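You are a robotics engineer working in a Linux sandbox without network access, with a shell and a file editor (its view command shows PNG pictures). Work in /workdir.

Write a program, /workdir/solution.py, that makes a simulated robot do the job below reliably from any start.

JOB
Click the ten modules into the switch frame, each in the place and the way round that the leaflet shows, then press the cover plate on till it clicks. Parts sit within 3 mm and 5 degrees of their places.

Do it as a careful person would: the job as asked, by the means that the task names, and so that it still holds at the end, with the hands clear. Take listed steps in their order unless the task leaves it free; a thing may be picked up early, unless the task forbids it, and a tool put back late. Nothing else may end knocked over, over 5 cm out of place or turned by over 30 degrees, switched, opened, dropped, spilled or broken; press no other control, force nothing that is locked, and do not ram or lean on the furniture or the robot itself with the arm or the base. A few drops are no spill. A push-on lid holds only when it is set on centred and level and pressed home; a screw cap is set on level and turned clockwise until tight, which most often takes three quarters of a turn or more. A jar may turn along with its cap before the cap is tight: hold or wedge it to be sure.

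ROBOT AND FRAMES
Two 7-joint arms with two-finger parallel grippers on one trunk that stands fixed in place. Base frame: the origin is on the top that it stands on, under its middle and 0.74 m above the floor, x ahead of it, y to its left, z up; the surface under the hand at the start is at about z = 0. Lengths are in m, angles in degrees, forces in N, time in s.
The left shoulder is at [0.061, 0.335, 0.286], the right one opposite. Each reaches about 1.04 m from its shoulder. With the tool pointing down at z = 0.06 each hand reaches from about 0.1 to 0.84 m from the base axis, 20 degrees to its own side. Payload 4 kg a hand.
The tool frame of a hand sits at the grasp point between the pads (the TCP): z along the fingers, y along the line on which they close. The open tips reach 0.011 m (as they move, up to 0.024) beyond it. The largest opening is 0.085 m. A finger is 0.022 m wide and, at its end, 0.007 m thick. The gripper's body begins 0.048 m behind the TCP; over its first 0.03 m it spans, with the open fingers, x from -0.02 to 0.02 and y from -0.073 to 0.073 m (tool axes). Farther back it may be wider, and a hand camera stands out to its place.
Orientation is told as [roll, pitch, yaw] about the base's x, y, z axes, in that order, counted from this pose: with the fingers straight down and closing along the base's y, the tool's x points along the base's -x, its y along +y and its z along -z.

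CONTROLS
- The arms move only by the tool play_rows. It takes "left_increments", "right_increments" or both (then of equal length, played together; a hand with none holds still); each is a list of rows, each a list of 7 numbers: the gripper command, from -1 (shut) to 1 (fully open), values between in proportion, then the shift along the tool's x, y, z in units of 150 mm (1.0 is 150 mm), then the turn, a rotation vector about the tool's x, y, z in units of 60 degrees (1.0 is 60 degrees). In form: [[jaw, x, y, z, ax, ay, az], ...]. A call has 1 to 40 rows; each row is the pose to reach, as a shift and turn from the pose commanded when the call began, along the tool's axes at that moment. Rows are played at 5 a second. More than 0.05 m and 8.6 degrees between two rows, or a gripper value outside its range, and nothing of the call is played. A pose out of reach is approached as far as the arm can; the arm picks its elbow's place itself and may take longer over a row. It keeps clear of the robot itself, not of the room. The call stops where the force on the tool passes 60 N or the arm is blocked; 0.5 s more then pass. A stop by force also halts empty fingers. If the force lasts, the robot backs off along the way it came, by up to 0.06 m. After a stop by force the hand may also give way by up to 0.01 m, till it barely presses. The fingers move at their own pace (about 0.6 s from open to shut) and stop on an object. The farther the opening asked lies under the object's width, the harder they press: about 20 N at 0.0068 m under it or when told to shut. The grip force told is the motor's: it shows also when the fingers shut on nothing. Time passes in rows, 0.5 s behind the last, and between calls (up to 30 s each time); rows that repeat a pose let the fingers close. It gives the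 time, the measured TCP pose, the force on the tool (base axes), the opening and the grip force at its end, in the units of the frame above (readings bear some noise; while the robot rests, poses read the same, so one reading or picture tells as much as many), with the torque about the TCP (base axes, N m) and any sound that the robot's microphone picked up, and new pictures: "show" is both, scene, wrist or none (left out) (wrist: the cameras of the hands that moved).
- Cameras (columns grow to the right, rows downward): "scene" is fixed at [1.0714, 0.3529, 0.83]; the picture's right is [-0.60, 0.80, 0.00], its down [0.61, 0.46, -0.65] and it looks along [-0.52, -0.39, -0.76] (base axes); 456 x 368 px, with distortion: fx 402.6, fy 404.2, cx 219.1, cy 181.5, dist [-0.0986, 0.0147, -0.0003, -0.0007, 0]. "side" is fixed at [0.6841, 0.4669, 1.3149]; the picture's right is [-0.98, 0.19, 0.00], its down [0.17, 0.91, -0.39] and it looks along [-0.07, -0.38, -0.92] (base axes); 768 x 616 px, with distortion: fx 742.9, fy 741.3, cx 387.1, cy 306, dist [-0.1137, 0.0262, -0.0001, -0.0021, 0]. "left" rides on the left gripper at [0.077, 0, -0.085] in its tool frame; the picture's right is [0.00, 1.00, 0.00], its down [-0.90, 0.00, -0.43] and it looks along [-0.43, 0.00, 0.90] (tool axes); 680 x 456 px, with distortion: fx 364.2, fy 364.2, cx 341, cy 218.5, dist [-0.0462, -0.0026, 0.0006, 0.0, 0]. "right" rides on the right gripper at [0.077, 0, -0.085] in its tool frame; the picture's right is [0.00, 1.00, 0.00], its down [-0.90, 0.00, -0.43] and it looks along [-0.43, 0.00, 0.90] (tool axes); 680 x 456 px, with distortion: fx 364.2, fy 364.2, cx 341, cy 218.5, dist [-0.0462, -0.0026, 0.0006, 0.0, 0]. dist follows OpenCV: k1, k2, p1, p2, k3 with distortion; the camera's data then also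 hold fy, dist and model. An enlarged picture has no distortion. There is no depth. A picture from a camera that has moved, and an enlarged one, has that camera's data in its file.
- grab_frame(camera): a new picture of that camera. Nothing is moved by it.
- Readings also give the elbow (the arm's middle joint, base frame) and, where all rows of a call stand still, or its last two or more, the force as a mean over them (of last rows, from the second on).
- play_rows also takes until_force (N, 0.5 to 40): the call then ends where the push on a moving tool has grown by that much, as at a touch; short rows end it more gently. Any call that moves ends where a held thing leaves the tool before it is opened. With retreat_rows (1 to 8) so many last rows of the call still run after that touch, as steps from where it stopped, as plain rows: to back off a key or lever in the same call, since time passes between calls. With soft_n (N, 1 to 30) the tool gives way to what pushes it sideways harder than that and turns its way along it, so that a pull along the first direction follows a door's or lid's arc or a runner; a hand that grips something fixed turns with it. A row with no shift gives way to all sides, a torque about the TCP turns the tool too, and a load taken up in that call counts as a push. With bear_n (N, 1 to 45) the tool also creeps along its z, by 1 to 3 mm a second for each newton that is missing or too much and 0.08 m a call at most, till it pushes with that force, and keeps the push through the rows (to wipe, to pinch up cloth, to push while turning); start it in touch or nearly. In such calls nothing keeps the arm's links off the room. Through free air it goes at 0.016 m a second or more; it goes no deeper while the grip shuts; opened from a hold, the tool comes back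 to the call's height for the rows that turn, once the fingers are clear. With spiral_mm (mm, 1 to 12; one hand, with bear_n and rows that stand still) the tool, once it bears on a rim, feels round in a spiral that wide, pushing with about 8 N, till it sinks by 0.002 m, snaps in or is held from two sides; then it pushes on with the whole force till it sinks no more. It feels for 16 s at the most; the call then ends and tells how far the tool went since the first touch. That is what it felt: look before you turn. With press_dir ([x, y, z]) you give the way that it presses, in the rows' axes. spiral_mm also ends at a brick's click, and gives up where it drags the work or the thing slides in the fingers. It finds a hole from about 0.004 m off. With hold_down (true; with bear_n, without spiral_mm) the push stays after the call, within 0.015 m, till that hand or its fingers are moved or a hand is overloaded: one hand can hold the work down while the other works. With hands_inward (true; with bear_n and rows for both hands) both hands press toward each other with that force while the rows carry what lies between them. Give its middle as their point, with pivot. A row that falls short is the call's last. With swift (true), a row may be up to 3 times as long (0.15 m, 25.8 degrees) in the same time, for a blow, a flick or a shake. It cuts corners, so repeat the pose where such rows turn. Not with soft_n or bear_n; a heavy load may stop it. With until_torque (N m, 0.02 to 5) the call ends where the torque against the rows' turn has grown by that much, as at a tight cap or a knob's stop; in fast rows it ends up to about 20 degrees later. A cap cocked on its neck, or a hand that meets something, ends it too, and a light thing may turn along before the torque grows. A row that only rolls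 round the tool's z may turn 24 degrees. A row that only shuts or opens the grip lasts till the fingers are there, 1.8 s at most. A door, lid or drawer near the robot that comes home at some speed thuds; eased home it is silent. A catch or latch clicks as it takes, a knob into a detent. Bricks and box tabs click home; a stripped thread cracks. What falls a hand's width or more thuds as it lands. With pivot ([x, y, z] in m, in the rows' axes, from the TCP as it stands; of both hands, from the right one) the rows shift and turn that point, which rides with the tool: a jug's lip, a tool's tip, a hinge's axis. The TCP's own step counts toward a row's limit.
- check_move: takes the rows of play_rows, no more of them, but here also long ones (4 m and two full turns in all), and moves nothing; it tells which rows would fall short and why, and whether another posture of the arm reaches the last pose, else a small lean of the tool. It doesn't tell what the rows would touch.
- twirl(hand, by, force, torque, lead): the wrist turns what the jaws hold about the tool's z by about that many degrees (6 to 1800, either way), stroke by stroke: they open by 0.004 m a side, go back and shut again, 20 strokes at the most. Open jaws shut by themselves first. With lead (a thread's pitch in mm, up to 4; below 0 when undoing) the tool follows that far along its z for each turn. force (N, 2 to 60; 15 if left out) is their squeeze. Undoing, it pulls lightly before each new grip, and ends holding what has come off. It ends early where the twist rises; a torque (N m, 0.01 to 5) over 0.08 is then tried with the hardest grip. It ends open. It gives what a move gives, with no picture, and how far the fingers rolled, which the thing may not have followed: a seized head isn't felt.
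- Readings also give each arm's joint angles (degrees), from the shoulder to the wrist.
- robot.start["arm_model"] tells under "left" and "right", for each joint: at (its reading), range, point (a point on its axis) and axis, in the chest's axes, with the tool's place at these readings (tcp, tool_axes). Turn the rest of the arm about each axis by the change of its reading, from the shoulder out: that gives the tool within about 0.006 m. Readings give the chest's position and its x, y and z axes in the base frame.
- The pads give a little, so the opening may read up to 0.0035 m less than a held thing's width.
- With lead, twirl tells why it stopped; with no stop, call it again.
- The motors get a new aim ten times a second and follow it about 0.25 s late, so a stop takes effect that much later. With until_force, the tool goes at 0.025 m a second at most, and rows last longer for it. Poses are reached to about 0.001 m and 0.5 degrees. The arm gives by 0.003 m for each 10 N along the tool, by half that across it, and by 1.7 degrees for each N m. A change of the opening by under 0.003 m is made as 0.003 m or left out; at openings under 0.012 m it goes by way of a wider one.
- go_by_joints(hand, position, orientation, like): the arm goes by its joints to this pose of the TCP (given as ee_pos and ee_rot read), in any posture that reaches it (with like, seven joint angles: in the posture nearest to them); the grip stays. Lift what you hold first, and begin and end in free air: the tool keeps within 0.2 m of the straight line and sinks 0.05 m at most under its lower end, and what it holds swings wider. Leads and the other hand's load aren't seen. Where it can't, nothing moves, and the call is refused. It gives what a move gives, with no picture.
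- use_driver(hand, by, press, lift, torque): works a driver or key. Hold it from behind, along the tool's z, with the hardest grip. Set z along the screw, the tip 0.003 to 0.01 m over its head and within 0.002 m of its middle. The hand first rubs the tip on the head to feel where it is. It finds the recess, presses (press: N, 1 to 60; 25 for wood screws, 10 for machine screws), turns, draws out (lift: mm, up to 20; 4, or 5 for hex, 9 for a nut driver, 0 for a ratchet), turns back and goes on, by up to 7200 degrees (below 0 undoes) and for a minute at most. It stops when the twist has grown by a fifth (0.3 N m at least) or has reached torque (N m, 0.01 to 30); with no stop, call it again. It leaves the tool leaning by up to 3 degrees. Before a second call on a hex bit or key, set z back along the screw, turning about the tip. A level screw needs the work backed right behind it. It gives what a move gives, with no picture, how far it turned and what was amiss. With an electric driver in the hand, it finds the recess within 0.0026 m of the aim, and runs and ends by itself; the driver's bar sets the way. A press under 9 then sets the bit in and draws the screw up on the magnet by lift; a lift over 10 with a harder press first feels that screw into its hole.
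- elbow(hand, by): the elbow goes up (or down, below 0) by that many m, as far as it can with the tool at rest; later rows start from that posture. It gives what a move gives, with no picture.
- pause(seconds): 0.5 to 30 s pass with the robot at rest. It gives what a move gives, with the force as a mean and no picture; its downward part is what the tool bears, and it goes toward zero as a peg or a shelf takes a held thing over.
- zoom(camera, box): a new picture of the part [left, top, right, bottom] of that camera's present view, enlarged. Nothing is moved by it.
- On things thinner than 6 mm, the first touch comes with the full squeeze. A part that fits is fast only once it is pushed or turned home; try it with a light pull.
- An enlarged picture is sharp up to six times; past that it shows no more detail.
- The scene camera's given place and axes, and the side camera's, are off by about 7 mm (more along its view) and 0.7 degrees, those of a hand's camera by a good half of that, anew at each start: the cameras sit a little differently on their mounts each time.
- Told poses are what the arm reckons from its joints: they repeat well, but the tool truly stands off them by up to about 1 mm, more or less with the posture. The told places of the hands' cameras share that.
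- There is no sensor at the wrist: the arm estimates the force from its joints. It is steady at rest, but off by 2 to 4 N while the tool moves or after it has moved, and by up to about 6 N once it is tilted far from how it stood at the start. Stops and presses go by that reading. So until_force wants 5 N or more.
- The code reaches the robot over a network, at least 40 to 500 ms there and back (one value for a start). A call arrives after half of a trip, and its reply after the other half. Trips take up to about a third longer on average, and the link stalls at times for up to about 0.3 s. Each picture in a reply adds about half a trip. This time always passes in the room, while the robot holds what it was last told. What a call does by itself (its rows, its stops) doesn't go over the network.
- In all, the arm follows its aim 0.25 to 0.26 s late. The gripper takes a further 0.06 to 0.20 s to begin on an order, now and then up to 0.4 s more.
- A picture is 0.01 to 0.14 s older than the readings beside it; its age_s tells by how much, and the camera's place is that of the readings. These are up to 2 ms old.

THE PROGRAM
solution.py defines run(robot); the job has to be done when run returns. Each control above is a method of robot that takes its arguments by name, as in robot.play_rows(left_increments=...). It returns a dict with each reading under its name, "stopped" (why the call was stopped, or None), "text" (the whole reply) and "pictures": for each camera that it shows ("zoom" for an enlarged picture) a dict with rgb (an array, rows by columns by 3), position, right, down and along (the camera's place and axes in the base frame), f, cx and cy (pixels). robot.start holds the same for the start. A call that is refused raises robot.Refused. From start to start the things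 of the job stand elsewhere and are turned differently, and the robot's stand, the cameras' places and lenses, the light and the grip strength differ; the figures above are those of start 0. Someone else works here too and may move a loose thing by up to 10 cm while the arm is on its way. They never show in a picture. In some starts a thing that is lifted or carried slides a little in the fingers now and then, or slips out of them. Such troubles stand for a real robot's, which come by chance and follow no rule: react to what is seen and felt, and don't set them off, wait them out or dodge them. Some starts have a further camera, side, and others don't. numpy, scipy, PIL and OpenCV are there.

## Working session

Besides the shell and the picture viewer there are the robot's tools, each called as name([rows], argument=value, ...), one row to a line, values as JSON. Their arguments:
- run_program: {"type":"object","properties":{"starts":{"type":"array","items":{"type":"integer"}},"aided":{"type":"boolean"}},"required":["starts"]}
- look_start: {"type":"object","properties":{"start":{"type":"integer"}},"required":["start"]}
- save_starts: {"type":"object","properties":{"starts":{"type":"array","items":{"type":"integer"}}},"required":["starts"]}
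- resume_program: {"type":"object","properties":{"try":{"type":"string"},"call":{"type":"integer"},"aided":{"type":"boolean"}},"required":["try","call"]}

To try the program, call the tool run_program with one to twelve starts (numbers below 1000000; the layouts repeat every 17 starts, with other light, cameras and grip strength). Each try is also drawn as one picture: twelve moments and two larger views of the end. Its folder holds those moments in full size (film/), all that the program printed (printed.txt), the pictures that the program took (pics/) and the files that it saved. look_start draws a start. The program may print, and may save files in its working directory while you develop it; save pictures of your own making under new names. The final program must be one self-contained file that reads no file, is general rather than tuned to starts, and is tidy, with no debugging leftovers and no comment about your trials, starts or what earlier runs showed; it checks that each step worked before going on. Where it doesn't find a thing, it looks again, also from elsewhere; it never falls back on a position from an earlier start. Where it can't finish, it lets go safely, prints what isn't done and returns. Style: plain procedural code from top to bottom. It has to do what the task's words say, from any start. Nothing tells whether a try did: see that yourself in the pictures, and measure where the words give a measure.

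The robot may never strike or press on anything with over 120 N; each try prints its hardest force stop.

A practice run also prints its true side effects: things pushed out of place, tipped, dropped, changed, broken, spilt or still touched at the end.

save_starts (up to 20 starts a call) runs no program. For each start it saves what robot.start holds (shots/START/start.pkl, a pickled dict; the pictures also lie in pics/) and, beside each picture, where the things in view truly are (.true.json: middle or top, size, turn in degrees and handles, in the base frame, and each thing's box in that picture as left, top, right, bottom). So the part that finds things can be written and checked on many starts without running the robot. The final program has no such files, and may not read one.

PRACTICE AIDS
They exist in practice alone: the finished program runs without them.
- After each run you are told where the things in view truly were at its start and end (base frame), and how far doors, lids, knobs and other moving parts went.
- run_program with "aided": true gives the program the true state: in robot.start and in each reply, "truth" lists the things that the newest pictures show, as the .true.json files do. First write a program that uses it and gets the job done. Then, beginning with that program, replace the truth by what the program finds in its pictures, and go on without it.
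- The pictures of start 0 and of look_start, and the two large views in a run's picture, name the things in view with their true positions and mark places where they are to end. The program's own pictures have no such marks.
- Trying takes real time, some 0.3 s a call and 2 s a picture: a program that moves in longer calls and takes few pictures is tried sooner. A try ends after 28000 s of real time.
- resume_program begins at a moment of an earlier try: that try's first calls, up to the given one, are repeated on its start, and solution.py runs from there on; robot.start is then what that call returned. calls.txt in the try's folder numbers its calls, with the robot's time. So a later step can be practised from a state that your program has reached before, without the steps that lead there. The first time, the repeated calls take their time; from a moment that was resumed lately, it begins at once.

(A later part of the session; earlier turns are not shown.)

```bash
cd /workdir && cat src/30_arm.py src/40_move.py
```

```text
# ---------------------------------------------------------------- the arms and what they must not touch

def read_arm(model, chest):
    """Shoulder, link lengths and joint senses, found by turning all joints of the model back to zero."""
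    points, axes = np.array(model["point"] + [model["tcp"]]), np.array(model["axis"])
    tool_axes = np.array(model["tool_axes"]).T
    for i, angle in enumerate(model["at"]):
        back = turn(axes[i], -angle)
        points[i + 1:] = (points[i + 1:] - points[i]) @ back.T + points[i]
        axes[i + 1:] = axes[i + 1:] @ back.T
        tool_axes = back @ tool_axes
    points += chest
    return SimpleNamespace(shoulder=np.append(points[0, :2], points[1, 2]), lengths=np.diff(points[1::2, 2]),
                           senses=axes.round().sum(1), tool_axes=tool_axes.round(), limits=np.array(model["range"]))


def forward(hand, postures):
    """Elbows, wrists and tool poses for rows of joint angles."""
    arm = world.arms[hand]
    angles = np.atleast_2d(postures) * arm.senses
    upper = Rotation.from_euler("ZYZ", angles[:, :3], degrees=True).as_matrix()
    lower = upper @ Rotation.from_rotvec(angles[:, 3:4] * Y, degrees=True).as_matrix()
    last = lower @ Rotation.from_euler("ZYZ", angles[:, 4:], degrees=True).as_matrix()
    elbows = arm.shoulder + arm.lengths[0] * upper[:, :, 2]
    wrists = elbows + arm.lengths[1] * lower[:, :, 2]
    tools = np.tile(np.eye(4), (len(angles), 1, 1))
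    tools[:, :3, :3], tools[:, :3, 3] = last @ arm.tool_axes, wrists + arm.lengths[2] * last[:, :, 2]
    return elbows, wrists, tools


def ball_joint_angles(axes):
    """Both sets of z-y-z angles that give these axes."""
    angles = np.degrees([np.arctan2(axes[:, 1, 2], axes[:, 0, 2]), np.arccos(np.clip(axes[:, 2, 2], -1, 1)),
                         np.arctan2(axes[:, 2, 1], -axes[:, 2, 0])]).T
    return angles, angles * [1, -1, 1] + [180, 0, 180]


def backward(hand, T):
    """Rows of joint angles that put the tool at T, with the elbow at various places."""
    arm = world.arms[hand]
    first, second, third = arm.lengths
    span = T[:3, 3] - third * T[:3, 2] - arm.shoulder
    length = np.linalg.norm(span)
    if not 0.25 < length < first + second - 0.008:
        return np.zeros((0, 7))
    along = span / length
    across = np.cross(along, Z) / np.linalg.norm(along[:2])
    foot = (first ** 2 + length ** 2 - second ** 2) / (2 * length)
    swivel = np.radians(np.arange(-65, 66, 10))[:, None]
    elbows = foot * along + np.sqrt(first ** 2 - foot ** 2) * (
        np.cos(swivel) * np.cross(across, along) + np.sin(swivel) * across)
    upper, lower = elbows / first, (span - elbows) / second
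    hinge = np.cross(upper, lower)
    hinge /= np.linalg.norm(hinge, axis=1, keepdims=True)
    bend = np.degrees(np.arccos(np.sum(upper * lower, 1, keepdims=True)))
    shoulders = ball_joint_angles(np.stack([np.cross(hinge, upper), hinge, upper], 2))
    wrists = ball_joint_angles(np.stack([np.cross(hinge, lower), hinge, lower], 1) @ T[:3, :3] @ arm.tool_axes.T)
    postures = (np.vstack([np.hstack([a, bend, b]) for a in shoulders for b in wrists]) * arm.senses + 180) % 360 - 180
    return postures[within_limits(hand, postures)]


def within_limits(hand, postures):
    low, high = world.arms[hand].limits.T
    return np.all((postures > low + 7) & (postures < high - 7), -1)


def tip_depth(gap):
    """How far the fingertips reach beyond the TCP at this opening."""
    return (np.sqrt(57 ** 2 - (gap / MM / 2 - 6.1) ** 2) - 32.8) * MM


def hand_balls(gap):
    """The hand as balls in the tool frame: rows of x, y, z and radius."""
    half, tip = gap / MM / 2, tip_depth(gap) / MM
    finger = [(x, half + 3.5, tip - z, 3.5) for x in (-7.5, 0, 7.5) for z in (3.5, 10, 17, 24, 31)]
    finger += [(x, half + y, tip, 0) for x in (-11, 11) for y in (0, 7)]
    finger += [(x, half + 8, tip - z, 5.5) for x in (-3.5, 3.5) for z in (11, 20, 29, 38)]
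    finger += [(0, half + 16, tip - 55, 19), (0, 52 + half / 5, -75, 18), (0, 18, -72, 27), (55, 25, -157, 28)]
    body = [(-43, 0, -104, 24), (81, 0, -101, 23)] + [(0, 0, -z, 42) for z in range(120, 310, 30)]
    return np.vstack([finger, np.multiply(finger, [1, -1, 1, 1]), body]) * MM


def placed(T, balls):
    """Balls given in the frame of T, for one pose or a stack of them."""
    middles = balls[:, :3] @ np.swapaxes(T[..., :3, :3], -1, -2) + T[..., None, :3, 3]
    return np.concatenate([middles, np.broadcast_to(balls[:, 3:], middles[..., :1].shape)], -1)


def link_balls(hand, postures):
    """Upper arm and forearm as balls, one set for each posture."""
    elbows, wrists, _ = forward(hand, postures)
    shoulder = world.arms[hand].shoulder
    middles = np.concatenate([np.linspace(shoulder + 0.4 * (elbows - shoulder), elbows, 6, axis=1),
                              np.linspace(elbows, wrists, 7, axis=1)], 1)
    return np.concatenate([middles, np.full(middles[..., :1].shape, 0.058)], -1)


def block(T, low, high):
    """An obstacle: the box between two corners in the frame of T, as its pose and half sizes."""
    return T @ pose(np.add(low, high) / 2), np.subtract(high, low) / 2


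def beam(a, b, radius):
    """An obstacle round the line from a to b."""
    axes = Rotation.align_vectors([b - a], [Z])[0].as_matrix()
    return block(pose(a, axes), (-radius,) * 3, (radius, radius, np.linalg.norm(b - a) + radius))


def module_block(module):
    half = (11 + WIDER * module.double) * MM
    height = FLANGE_HIGH + (12 if module.double else 4) * MM
    return block(module.pose, (-half, -FLANGE_LENGTH / 2, 0), (half, FLANGE_LENGTH / 2, height))


def stand():
    """The robot's post, mast, head and arm columns, each as its two ends and its radius."""
    lines = [((0, 0, 0), (0, 0, 0.06), 0.05), ((0, 0, 0.1), (-0.17, 0, 0.85), 0.035),
             ((-0.17, -0.04, 0.9), (-0.17, 0.04, 0.9), 0.07)]
    lines += [(arm.shoulder * [1, 1, 0], arm.shoulder, 0.052) for arm in world.arms.values()]
    return [(np.array(a), np.array(b), radius) for a, b, radius in lines]


def furniture():
    """The frame, cover and leaflet as far as they have been found."""
    blocks = []
    if world.frame is not None:
        blocks.append(block(world.frame, (-0.083, -0.068, -FRAME_HEIGHT), (0.083, 0.068, 0)))
        blocks.append(block(world.frame, (-0.12, -0.085, -FRAME_HEIGHT), (0.12, 0.085, BOARD_HEIGHT - FRAME_HEIGHT + 2 * MM)))
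    if world.cover is not None:
        blocks.append(block(world.cover, (-0.089, -0.085, -world.cover[2, 3]), (0.089, 0.085, 0)))
    if world.leaflet is not None:
        half, slant = LEAFLET_WIDTH / 2 + 0.005, LEAFLET_HEIGHT / np.cos(np.radians(LEAFLET_LEAN))
        blocks.append(block(world.leaflet @ pose(axes=turn(X, -LEAFLET_LEAN)), (-half, 0, 0), (half, 0.01, slant)))
        blocks.append(block(world.leaflet, (-half, 0.12, 0), (half, LEAFLET_DEPTH, LEAFLET_HEIGHT)))
        blocks.append(block(world.leaflet, (-half, 0.06, 0), (half, 0.12, LEAFLET_HEIGHT / 2)))
    return blocks


def room_blocks():
    return [block(pose(), (-2, -2, -1), (2, 2, 0)), block(world.wall, (-2, 0, 0), (2, 1, 2))] + [beam(*line) for line in stand()]


def obstacles(hand, spare=None, as_now=False):
    """All that this hand and its arm must keep clear of, the other arm parked or as it is now.

    Spare is a module to leave out.
    """
    other = other_hand(hand)
    elbow, wrist, T = (each[0] for each in forward(other, joints(other) if as_now else world.parking[other]))
    blocks = [beam(world.arms[other].shoulder, elbow, 0.06), beam(elbow, wrist, 0.06),
              block(T, (-0.1, -0.1, -0.31), (0.1, 0.1, 0.03))]
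    blocks += [module_block(module) for module in world.modules if module is not spare]
    return stacked(blocks + room_blocks() + furniture() + world.clutter)


def stacked(blocks):
    poses, halves = (np.array(each) for each in zip(*blocks))
    return np.linalg.inv(poses), halves


def clearance(balls, blocks):
    """The least distance from each set of balls to the stacked blocks."""
    backs, halves = blocks
    local = (balls[..., :3] @ backs[:, :3, :3].reshape(-1, 3).T).reshape(*balls.shape[:-1], -1, 3) + backs[:, :3, 3]
    beyond = np.abs(local) - halves
    distance = np.linalg.norm(np.maximum(beyond, 0), axis=-1) + np.minimum(beyond.max(-1), 0)
    return (distance.min(-1) - balls[..., 3]).min(-1)


def best_posture(hand, T, blocks, near):
    """The easiest posture for this tool pose that keeps the arm clear, and its cost; near is the posture before."""
    postures = backward(hand, T)
    if not len(postures):
        return None, np.inf
    room = clearance(link_balls(hand, postures), blocks)
    low, high = world.arms[hand].limits.T
    spare = np.minimum(postures - low, high - postures)
    elbows = forward(hand, postures)[0]
    cost = (np.abs(postures - near).max(1) / 100 + np.abs(postures - near).sum(1) / 400
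            + 12 * (elbows[:, 2].max() - elbows[:, 2]) + 30 * np.maximum(0.1 - room, 0)
            + np.maximum(28 - spare, 0).sum(1) / 10 + np.maximum(45 - postures[:, 3], 0) / 15
            + np.maximum(20 - np.abs(postures[:, 5]), 0) / 10 + np.maximum(np.abs(postures[:, 4]) - 90, 0) / 20
            + np.where(room < 0.025, np.inf, 0))
    return postures[cost.argmin()], cost.min()


def way_is_free(hand, start, end, balls, blocks, margin):
    """Whether the straight line in joint angles is clear, and direct enough for go_by_joints."""
    postures = np.linspace(start, end, int(np.abs(end - start).max() / 3) + 8)
    tools = forward(hand, postures)[2]
    track = tools[:, :3, 3]
    if (np.linalg.norm(track - np.linspace(track[0], track[-1], len(track)), axis=1).max() > 0.17
            or track[:, 2].min() < min(track[0, 2], track[-1, 2]) - 0.035):
        return False
    return (clearance(link_balls(hand, postures), blocks).min() > margin[1]
            and clearance(placed(tools, balls), blocks).min() > margin[0])


def plan_way(hand, goal, balls, blocks, detour):
    """Postures that lead from the present one to the goal; with detour, not straight there."""
    start = joints(hand)
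    ends = np.array([start, goal])
    margin = (min(0.03, clearance(placed(forward(hand, ends)[2], balls), blocks).min() - 0.006),
              min(0.04, clearance(link_balls(hand, ends), blocks).min() - 0.006))
    if not detour and way_is_free(hand, start, goal, balls, blocks, margin):
        return [goal]
    trees = [[start]], [[goal]]
    for spread in np.repeat([8, 15, 25, 40], 3):
        vias = start + world.random.uniform(0, 1, (60, 1)) * (goal - start) + world.random.normal(0, spread, (60, 7))
        vias = vias[within_limits(hand, vias)]
        tools = forward(hand, vias)[2]
        vias = vias[(clearance(placed(tools, balls), blocks) > 0.05) & (tools[:, 2, 2] < -0.4)]
        for via in sorted(vias, key=lambda q: np.abs(q - start).max() + np.abs(q - goal).max()):
            links = [next((way for way in tree[:1] + sorted(tree[1:], key=lambda way: np.abs(way[-1] - via).sum())[:2]
                           if way_is_free(hand, way[-1], via, balls, blocks, margin)), None) for tree in trees]
            if all(links):
                return links[0][1:] + [via] + links[1][::-1]
            for tree, way in zip(trees, links):
                if way:
                    tree.append(way + [via])
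    raise Setback("no free way for the arm")


# ---------------------------------------------------------------- moving

def command(name, **arguments):
    """Calls the robot and keeps its readings."""
    try:
        reply = getattr(world.robot, name)(**arguments)
    except world.robot.Refused as refusal:
        raise Setback(f"{name} was refused: {refusal}") from None
    world.now.update(reply)
    return reply


def other_hand(hand):
    return HANDS[hand == HANDS[0]]


def tool(hand):
    axes = Rotation.from_euler("xyz", world.now[hand + "_ee_rot"], degrees=True).as_matrix()
    return pose(world.now[hand + "_ee_pos"], axes @ DOWN)


def joints(hand):
    return np.array(world.now[hand + "_joint angles"], float)


def opening(hand):
    return world.now[hand + "_finger_gap"]


def slide(hand, T=None, gap=None, step=0.02, rest=2, **options):
    """Moves the tool straight to T, with the fingers told to take this gap, and lets it come to rest."""
    if gap is not None:
        world.gaps[hand] = gap
    change = np.eye(4) if T is None else np.linalg.inv(tool(hand)) @ T
    shift, twist = change[:3, 3], Rotation.from_matrix(change[:3, :3]).as_rotvec(degrees=True)
    count = int(min(max(np.linalg.norm(shift) / step, np.linalg.norm(twist) / 4), 39 - rest)) + 1
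    jaw = 2 * world.gaps[hand] / FULL_OPENING - 1
    rows = [np.r_[jaw, part * shift / 0.15, part * twist / 60].tolist()
            for part in np.minimum(np.arange(1, count + rest + 1) / count, 1)]
    return command("play_rows", **{hand + "_increments": rows}, **options)


def slide_exactly(hand, T, **options):
    for _ in range(3):
        distance, angle = apart(tool(hand), T)
        if distance < 0.5 * MM and angle < 0.4:
            return
        if slide(hand, T, **options)["stopped"]:
            raise Setback("the hand met something")


def travel(hand, T, posture, load=np.zeros((0, 4)), spare=None):
    """Goes through free air to the tool pose T; load is what the hand holds, as balls in the tool frame."""
    balls = np.vstack([hand_balls(opening(hand)), load])
    for attempt in range(4):
        way = plan_way(hand, posture, balls, obstacles(hand, spare, as_now=True), detour=attempt > 0)
        try:
            for like, goal in zip(way, list(forward(hand, way)[2][:-1]) + [T]):
                angles = Rotation.from_matrix(goal[:3, :3] @ DOWN).as_euler("xyz", degrees=True)
                reply = command("go_by_joints", hand=hand, position=goal[:3, 3].tolist(),
                                orientation=angles.tolist(), like=like.tolist())
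                if reply["stopped"]:
                    break
        except Setback:
            continue
        if apart(tool(hand), T)[0] > 0.01:
            raise Setback("the arm was stopped on its way")
        return
    raise Setback("the arm found no way")


def parking_posture(hand):
    """A posture with the hand drawn up before its own shoulder, out of the other one's way."""
    shoulder = world.arms[hand].shoulder
    blocks = stacked(room_blocks() + furniture())
    choices = []
    for outward, yaw in grid([0.1, 0.05, 0, -0.05, -0.1], [0, 90]):
        T = pose(shoulder + [0.21, outward * np.sign(shoulder[1]), 0.09], turn(Z, yaw) @ DOWN)
        if clearance(np.array([[*T[:3, 3] + 0.1 * Z, 0.11]]), blocks) > 0.03:
            posture, cost = best_posture(hand, T, blocks, np.array([0, -15, 0, 110, 0, 85, 90]))
            choices.append((cost - 6 * outward, posture))
    return cheapest(choices, "no place to park the arm")[1]


def park(hand):
    posture = np.append(world.parking[hand][:6], joints(hand)[6].clip(-160, 160))
    travel(hand, forward(hand, posture)[2][0], posture)
    world.parked.add(hand)


def working_hand():
    return min(HANDS, key=lambda hand: hand in world.parked)


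def take_turn(hand):
    """Makes this hand the working one."""
    if other_hand(hand) not in world.parked:
        park(other_hand(hand))
    world.parked.discard(hand)


def cheapest(choices, complaint):
    """The choice with the lowest cost, which is its first entry."""
    best = min(choices, key=lambda choice: choice[0], default=(np.inf,))
    if best[0] == np.inf:
        raise Setback(complaint)
    return best
```

```bash
cd /workdir && cat src/50_see.py src/60_find.py
```

```text
# ---------------------------------------------------------------- pictures

def make_view(camera, picture):
    """A picture freed of distortion, with its camera's told pose and the pixels that the arms leave open."""
    rgb, f, centre = picture["rgb"], picture["f"], np.array([picture["cx"], picture["cy"]])
    if "dist" in picture:
        lens, plain = (np.array([[f, 0, centre[0]], [0, fy, centre[1]], [0, 0, 1]]) for fy in (picture["fy"], f))
        maps = cv2.initUndistortRectifyMap(lens, np.array(picture["dist"]), None, plain, rgb.shape[1::-1], cv2.CV_32FC1)
        rgb = cv2.remap(rgb, *maps, cv2.INTER_LINEAR, borderMode=cv2.BORDER_REPLICATE)
    axes = Rotation.from_matrix(np.c_[picture["right"], picture["down"], picture["along"]]).as_matrix()
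    smooth = cv2.GaussianBlur(rgb.astype(np.float32), (0, 0), 0.8)
    view = SimpleNamespace(camera=camera, told=pose(picture["position"], axes), f=f, centre=centre, rgb=smooth,
                           log=np.log(smooth + 15), open=np.ones(rgb.shape[:2], np.uint8))
    balls = [placed(tool(hand), hand_balls(opening(hand))) for hand in HANDS]
    balls += [link_balls(hand, joints(hand))[0] for hand in HANDS]
    balls = np.vstack(balls + [np.linspace([*a, radius], [*b, radius], 20) for a, b, radius in stand()])
    depths = (balls[:, :3] - view.told[:3, 3]) @ axes[:, 2]
    for middle, radius, depth in zip(project(view, balls[:, :3]), balls[:, 3], depths):
        if depth > radius + 0.02:
            cv2.circle(view.open, middle.round().astype(int).tolist(), int(1.15 * f * radius / depth) + 2, 0, -1)
    return view


def eye(view):
    """The camera's pose, with what has been learnt of how it really sits."""
    return view.told @ world.mount_errors.get(view.camera, np.eye(4))


def project(view, points, camera_pose=None):
    local = apply(np.linalg.inv(eye(view) if camera_pose is None else camera_pose), points)
    return local[..., :2] / np.maximum(local[..., 2:], 0.01) * view.f + view.centre


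def sample(image, pixels):
    """The image at these places (a table of columns and rows), and zero outside it."""
    return cv2.remap(image.astype(np.float32), np.asarray(pixels, np.float32), None, cv2.INTER_LINEAR)


def silhouette(view, solids):
    """The pixels covered by convex solids, each given by its corners."""
    mask = np.zeros_like(view.open)
    for corners in solids:
        cv2.fillConvexPoly(mask, cv2.convexHull(np.clip(project(view, corners), -9999, 9999).round().astype(np.int32)), 1)
    return mask


def block_corners(blocks):
    return [apply(T, grid(*[(-1, 1)] * 3) * half) for T, half in blocks]


def tint(rgb):
    """Colour without brightness: red against blue, and green against both."""
    log = np.log(rgb + 6)
    return np.stack([log[..., 0] - log[..., 2], 2 * log[..., 1] - log[..., 0] - log[..., 2]], -1)


def learn_wood(view):
    """Takes the warmest large part of a wide picture for the bench."""
    tints = tint(view.rgb[::3, ::3]).reshape(-1, 2)
    warm = tints[tints[:, 0] > np.percentile(tints[:, 0], 95) - 0.15]
    if len(warm) >= world.wood_counts.get(view.camera, 0) or np.median(warm[:, 0]) > world.wood[view.camera][0] + 0.15:
        world.wood[view.camera], world.wood_counts[view.camera] = np.median(warm, 0), len(warm)
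        world.wood_colours[view.camera] = np.median(view.rgb[wood_pixels(view)], 0)


def off_wood(view):
    return tint(view.rgb) - world.wood[view.camera]


def wood_pixels(view):
    difference = off_wood(view)
    return (np.linalg.norm(difference, axis=-1) < 0.23) & (view.open > 0)


def wide_view(hand):
    view = make_view(hand, command("grab_frame", camera=hand)["pictures"][hand])
    learn_wood(view)
    return view


def close_view(hand, point, radius):
    """An enlarged picture of what lies within this radius of the point."""
    camera = world.cameras[hand]
    local = apply(np.linalg.inv(tool(hand) @ camera.mount), point)
    middle, half = local[:2] / local[2] * camera.f + camera.centre, radius / local[2] * camera.f
    low, high = np.clip([middle - half, middle + half], 0, camera.size).astype(int)
    return make_view(hand, command("zoom", camera=hand, box=low.tolist() + high.tolist())["pictures"]["zoom"])


def bring_camera(point, distance, hands=HANDS, leans=(0, 13, 25, 38), yaws=range(0, 360, 20), wish=None):
    """Brings a hand's camera to look at the point; wish may give a further cost for each viewing direction."""
    choices = []
    for hand in hands:
        blocks, balls = obstacles(hand), hand_balls(opening(hand))
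        back = np.linalg.inv(world.cameras[hand].mount)
        for lean, yaw in grid(leans, yaws):
            axes = turn(Z, yaw) @ turn(Y, -lean)
            along = -axes[:, 2]
            T = pose(point - distance * along, axes @ turn(Y, -7) @ np.c_[Y, X, -Z]) @ back
            if clearance(placed(T, balls), blocks) > 0.04:
                posture, cost = best_posture(hand, T, blocks, joints(hand))
                cost += (wish(along) if wish else lean / 15) + 1.5 * (hand in world.parked)
                choices.append((cost, hand, T, posture))
    _, hand, T, posture = cheapest(choices, "no camera can look there")
    take_turn(hand)
    travel(hand, T, posture)
    return hand


# ---------------------------------------------------------------- fitting shapes to edges

def edge_pixels(view, shape, T):
    """Where the shape's edge points lie in the picture, the normals there, and which can be seen."""
    points = apply(T, shape["points"])
    pixels = project(view, points)
    along = project(view, points + MM * shape["tangents"] @ T[:3, :3].T) - pixels
    normals = along[:, ::-1] * [1, -1] / (np.linalg.norm(along, axis=1, keepdims=True) + 1e-9)
    return pixels, normals, ~hidden(points, eye(view)[:3, 3], shape, T)


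def pixels_per_metre(view, point):
    return view.f / ((point - eye(view)[:3, 3]) @ eye(view)[:3, 2])


def match_edges(view, shape, T, reach, open_pixels):
    """For each edge point of the shape, the best edge in the picture within about this reach."""
    pixels, normals, visible = edge_pixels(view, shape, T)
    visible &= sample(open_pixels, [pixels])[0] > 0.99
    scale = pixels_per_metre(view, T[:3, 3])
    width = max(reach * scale, 1.2)
    steps = np.arange(-int(2 * width) - 3, int(2 * width) + 4)
    lines = pixels[:, None] + steps[:, None] * normals[:, None]
    along = normals[:, None, ::-1] * [1, -1]
    profile = np.mean([cv2.remap(view.log, (lines + k * along).astype(np.float32), None, cv2.INTER_LINEAR,
                                 borderMode=cv2.BORDER_REPLICATE) for k in (-3, -1, 1, 3)], 0)
    slope = np.linalg.norm(profile[:, 2:] - profile[:, :-2], axis=2)
    before, here, after = slope[:, :-2], slope[:, 1:-1], slope[:, 2:]
    offsets = steps[2:-2] + np.clip(0.5 * (before - after) / np.minimum(before - 2 * here + after, -1e-6), -1, 1)
    peaks = (here >= before) & (here > after) & (here > 0.035)
    merit = peaks * np.sqrt(np.minimum(here / 0.3, 1)) * np.exp(-0.5 * (offsets / width) ** 2)
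    best = np.arange(len(pixels)), merit.argmax(1)
    return SimpleNamespace(pixels=pixels, normals=normals, visible=visible, weights=merit[best] * visible,
                           targets=np.sum(normals * pixels, 1) + offsets[best], scale=scale)


def misfit(view, shape, T, match, camera_pose=None):
    """Weighted distances in m between the shape's edge points and their matches."""
    pixels = project(view, apply(T, shape["points"]), camera_pose)
    return (np.sum(pixels * match.normals, 1) - match.targets) * match.weights / match.scale


def leeway(shifts, turns, axes=np.eye(3)):
    """How far a pose may be expected to be off: along (mm) and about (degrees) the given axes."""
    return np.kron(np.eye(2), axes) * np.r_[np.multiply(shifts, MM), np.radians(turns)]


def fit(view, shape, T, freedom, reaches=(3, 2, 1.2, 0.7, 0.4), covers=()):
    """Moves the shape from T, within its leeway, until its edges lie on those of the picture.

    Covers are solids in front of it. Returns the pose and the last matches.
    """
    open_pixels = view.open & ~silhouette(view, covers)
    step = np.zeros(6)
    for reach in np.multiply(reaches, MM):
        match = match_edges(view, shape, nudged(T, freedom @ step), reach, open_pixels)
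        now, *moved = (misfit(view, shape, nudged(T, freedom @ (step + 0.01 * d)), match) / (1.5 * reach)
                       for d in np.eye(7, 6, -1))
        slopes = (np.array(moved) - now) / 0.01
        step -= np.linalg.solve(slopes @ slopes.T + np.eye(6), slopes @ now + step)
    T = nudged(T, freedom @ step)
    return T, match_edges(view, shape, T, 0.5 * MM, open_pixels)


def share(flags, among):
    return np.sum(flags & among) / max(among.sum(), 1)


def support(match):
    """The share of the visible edge points that have an edge under them."""
    return share(match.weights > 0.25, match.visible)


def search(view, guesses, radius, cell, covers=()):
    """Shifts each guess (shape, pose) sideways by up to the radius to where its edges fit best.

    Returns the score and the pose for each.
    """
    zoom = 1 / (cell * pixels_per_metre(view, guesses[0][1][:3, 3]))
    small, open_pixels = (cv2.resize(image, None, fx=zoom, fy=zoom, interpolation=cv2.INTER_AREA)
                          for image in (view.log, np.float32(view.open & ~silhouette(view, covers))))
    dx, dy = cv2.Sobel(small, -1, 1, 0), cv2.Sobel(small, -1, 0, 1)
    reach = int(radius / cell)
    layers = []
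    for angle in np.arange(8) * np.pi / 8:
        across, along = (np.linalg.norm(dx * np.cos(a) + dy * np.sin(a), axis=2) for a in (angle, angle + np.pi / 2))
        layer = np.sqrt(np.clip(across - along - 0.08, 0, 1)) * open_pixels
        layers.append(np.pad(cv2.GaussianBlur(cv2.dilate(layer, np.ones((2, 2))), (0, 0), 0.8), reach))
    windows = sliding_window_view(np.float32(layers), (2 * reach + 1,) * 2, axis=(1, 2))
    results = []
    for shape, T in guesses:
        pixels, normals, visible = edge_pixels(view, shape, T)
        columns, rows = np.clip(pixels[visible] * zoom, 0, np.subtract(small.shape[1::-1], 1)).round().astype(int).T
        slants = np.round(np.arctan2(normals[visible, 1], normals[visible, 0]) * 8 / np.pi).astype(int) % 8
        scores = windows[slants, rows, columns].mean(0)
        shift = np.subtract(np.unravel_index(scores.argmax(), scores.shape)[::-1], reach) / zoom
        ray = eye(view)[:3, :3] @ np.append((project(view, T[:3, 3]) + shift - view.centre) / view.f, 1)
        place = eye(view)[:3, 3] + ray * (T[2, 3] - eye(view)[2, 3]) / ray[2]
        results.append((scores.max(), pose(place, T[:3, :3])))
    return results


# ---------------------------------------------------------------- a map of the bench

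CELL = 0.004
MAP_X, MAP_Y = np.arange(-0.1, 1.15, CELL), np.arange(-0.7, 0.85, CELL)
CELLS = grid(MAP_X, MAP_Y).reshape(len(MAP_X), len(MAP_Y), 2)


def cells_at(height):
    return np.dstack([CELLS, np.full(CELLS.shape[:2], height)])


def opened(cells, width):
    """The map without what is narrower than this many cells."""
    return cv2.morphologyEx(np.uint8(cells), cv2.MORPH_OPEN, np.ones((width, width))) > 0


def bench_map(views, height, covers=(), grain=1):
    """The cells at this height through which a view saw wood, and those where views saw only something else."""
    wood, seen = np.zeros((2, *CELLS.shape[:2]), bool)
    for view in views:
        pixels = project(view, cells_at(height))
        open_pixels = view.open & ~silhouette(view, covers)
        wood |= opened(sample(wood_pixels(view) & open_pixels, pixels) > 0.7, grain)
        seen |= sample(open_pixels, pixels) > 0.99
    return wood, seen & ~wood


def blue_map(views, height):
    """The share of the views that saw each cell blue."""
    blue, seen = np.zeros((2, *CELLS.shape[:2]))
    for view in views:
        pixels = project(view, cells_at(height))
        blue += sample(np.clip(-off_wood(view)[..., 0] / 0.3 - 1.7, 0, 1) * view.open, pixels)
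        seen += sample(view.open, pixels)
    return blue / np.maximum(seen, 1)


def find_pattern(parts, size, yaws, height):
    """The score and pose at which a pattern fits the maps best.

    Each part is a map and the boxes (x, y, half x, half y in mm) over which its mean counts toward the score.
    """
    steps = np.arange(-int(size / CELL), int(size / CELL) + 1) * CELL / MM
    choices = []
    for yaw in yaws:
        local = grid(steps, steps) @ turn(Z, yaw)[:2, :2]
        score = 0
        for layer, boxes in parts:
            kernel = np.any([np.all(np.abs(local - box[:2]) < box[2:], 1) for box in boxes], 0).reshape(len(steps), -1)
            score += cv2.filter2D(np.float32(layer), -1, np.float32(kernel / kernel.sum()), borderType=cv2.BORDER_CONSTANT)
        choices.append((score.max(), flat_pose(*CELLS.reshape(-1, 2)[score.argmax()], height, yaw)))
    return max(choices, key=lambda choice: choice[0])


def border(half_x, half_y, width):
    """Four boxes round a rectangle."""
    return [box for side in (-1, 1) for box in ((side * (half_x + width / 2), 0, width / 2, half_y),
                                                (0, side * (half_y + width / 2), half_x, width / 2))]


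def find_leaflet(views):
    """The leaflet stands on the bench with bare wood before and beside it. The wall is the bench's edge behind it."""
    wood, solid = bench_map(views, 0, grain=6)
    foot = [(solid, [(0, 10, 210, 10)]), (wood, [(0, -10, 210, 10)])]
    rest = [(solid, [(0, 60, 210, 40)]), (wood, [(0, -100, 160, 60)]),
            (wood / 2, [(-230, 50, 20, 50)]), (wood / 2, [(230, 50, 20, 50)])]
    coarse = find_pattern(foot + rest, 0.27, range(0, 360, 6), 0)[1]
    near = np.linalg.norm(CELLS - coarse[:2, 3], axis=2) < 0.3
    parts = [(3 * near * layer, boxes) for layer, boxes in foot] + rest
    score, leaflet = find_pattern(parts, 0.27, heading(coarse[:, 0]) + np.arange(-14, 15), 0)
    if score < 6.8:
        raise Setback("the leaflet was not found")
    _, labels, stats, _ = cv2.connectedComponentsWithStats(np.uint8(opened(wood, 12)))
    bench = np.uint8(labels == 1 + stats[1:, cv2.CC_STAT_AREA].argmax())
    walls = [leaflet @ pose(axes=turn(Z, yaw)) for yaw in range(-3, 4)]
    depth, wall = min(((apply(np.linalg.inv(T), cells_at(0)[bench > 0])[:, 1].max(), T) for T in walls),
                      key=lambda choice: choice[0])
    world.leaflet, world.wall = leaflet, wall @ pose((0, np.clip(depth, LEAFLET_DEPTH, LEAFLET_DEPTH + 0.03), 0))
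    world.bench = cv2.fillConvexPoly(bench, cv2.convexHull(cv2.findNonZero(bench)), 1) > 0


def correct_leaflet(views):
    """Puts the leaflet's foot on the line where the wood ends in these views."""
    wood, solid = bench_map(views, 0, grain=3)
    x, y, _ = np.moveaxis(apply(np.linalg.inv(world.leaflet), cells_at(0)), -1, 0)
    near = (np.abs(x) < 0.18) & (np.abs(y) < 0.04)
    if min(np.sum(wood & near), np.sum(solid & near)) > 300:
        lines = grid(np.arange(-0.03, 0.031, 0.002), np.arange(-0.08, 0.081, 0.01))
        votes = (y[near] > lines[:, :1] + lines[:, 1:] * x[near]) @ (1.0 * solid[near] - wood[near])
        offset, slope = lines[votes.argmax()]
        world.leaflet = world.leaflet @ flat_pose(0, offset, 0, np.degrees(slope))


def rough_frame(views):
    wood, solid = bench_map(views, FRAME_HEIGHT)
    parts = [(solid - blue_map(views, FRAME_HEIGHT), [(0, 0, 83, 68)]), (wood, border(83, 68, 24))]
    score, T = find_pattern(parts, 0.14, range(0, 180, 3), FRAME_HEIGHT)
    return T if score > 1.4 else None


def rough_cover(views):
    height = COVER_REST_HEIGHT + COVER_THICKNESS
    blue = blue_map(views, height)
    parts = [(blue, border(68, 59, 18) + [(0, 0, 68, 13)]), (-blue, border(89, 74, 20) + [(0, y, 68, 23) for y in ROW_Y])]
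    score, T = find_pattern(parts, 0.15, range(0, 180, 3), height)
    return T if score > 0.35 else None
```

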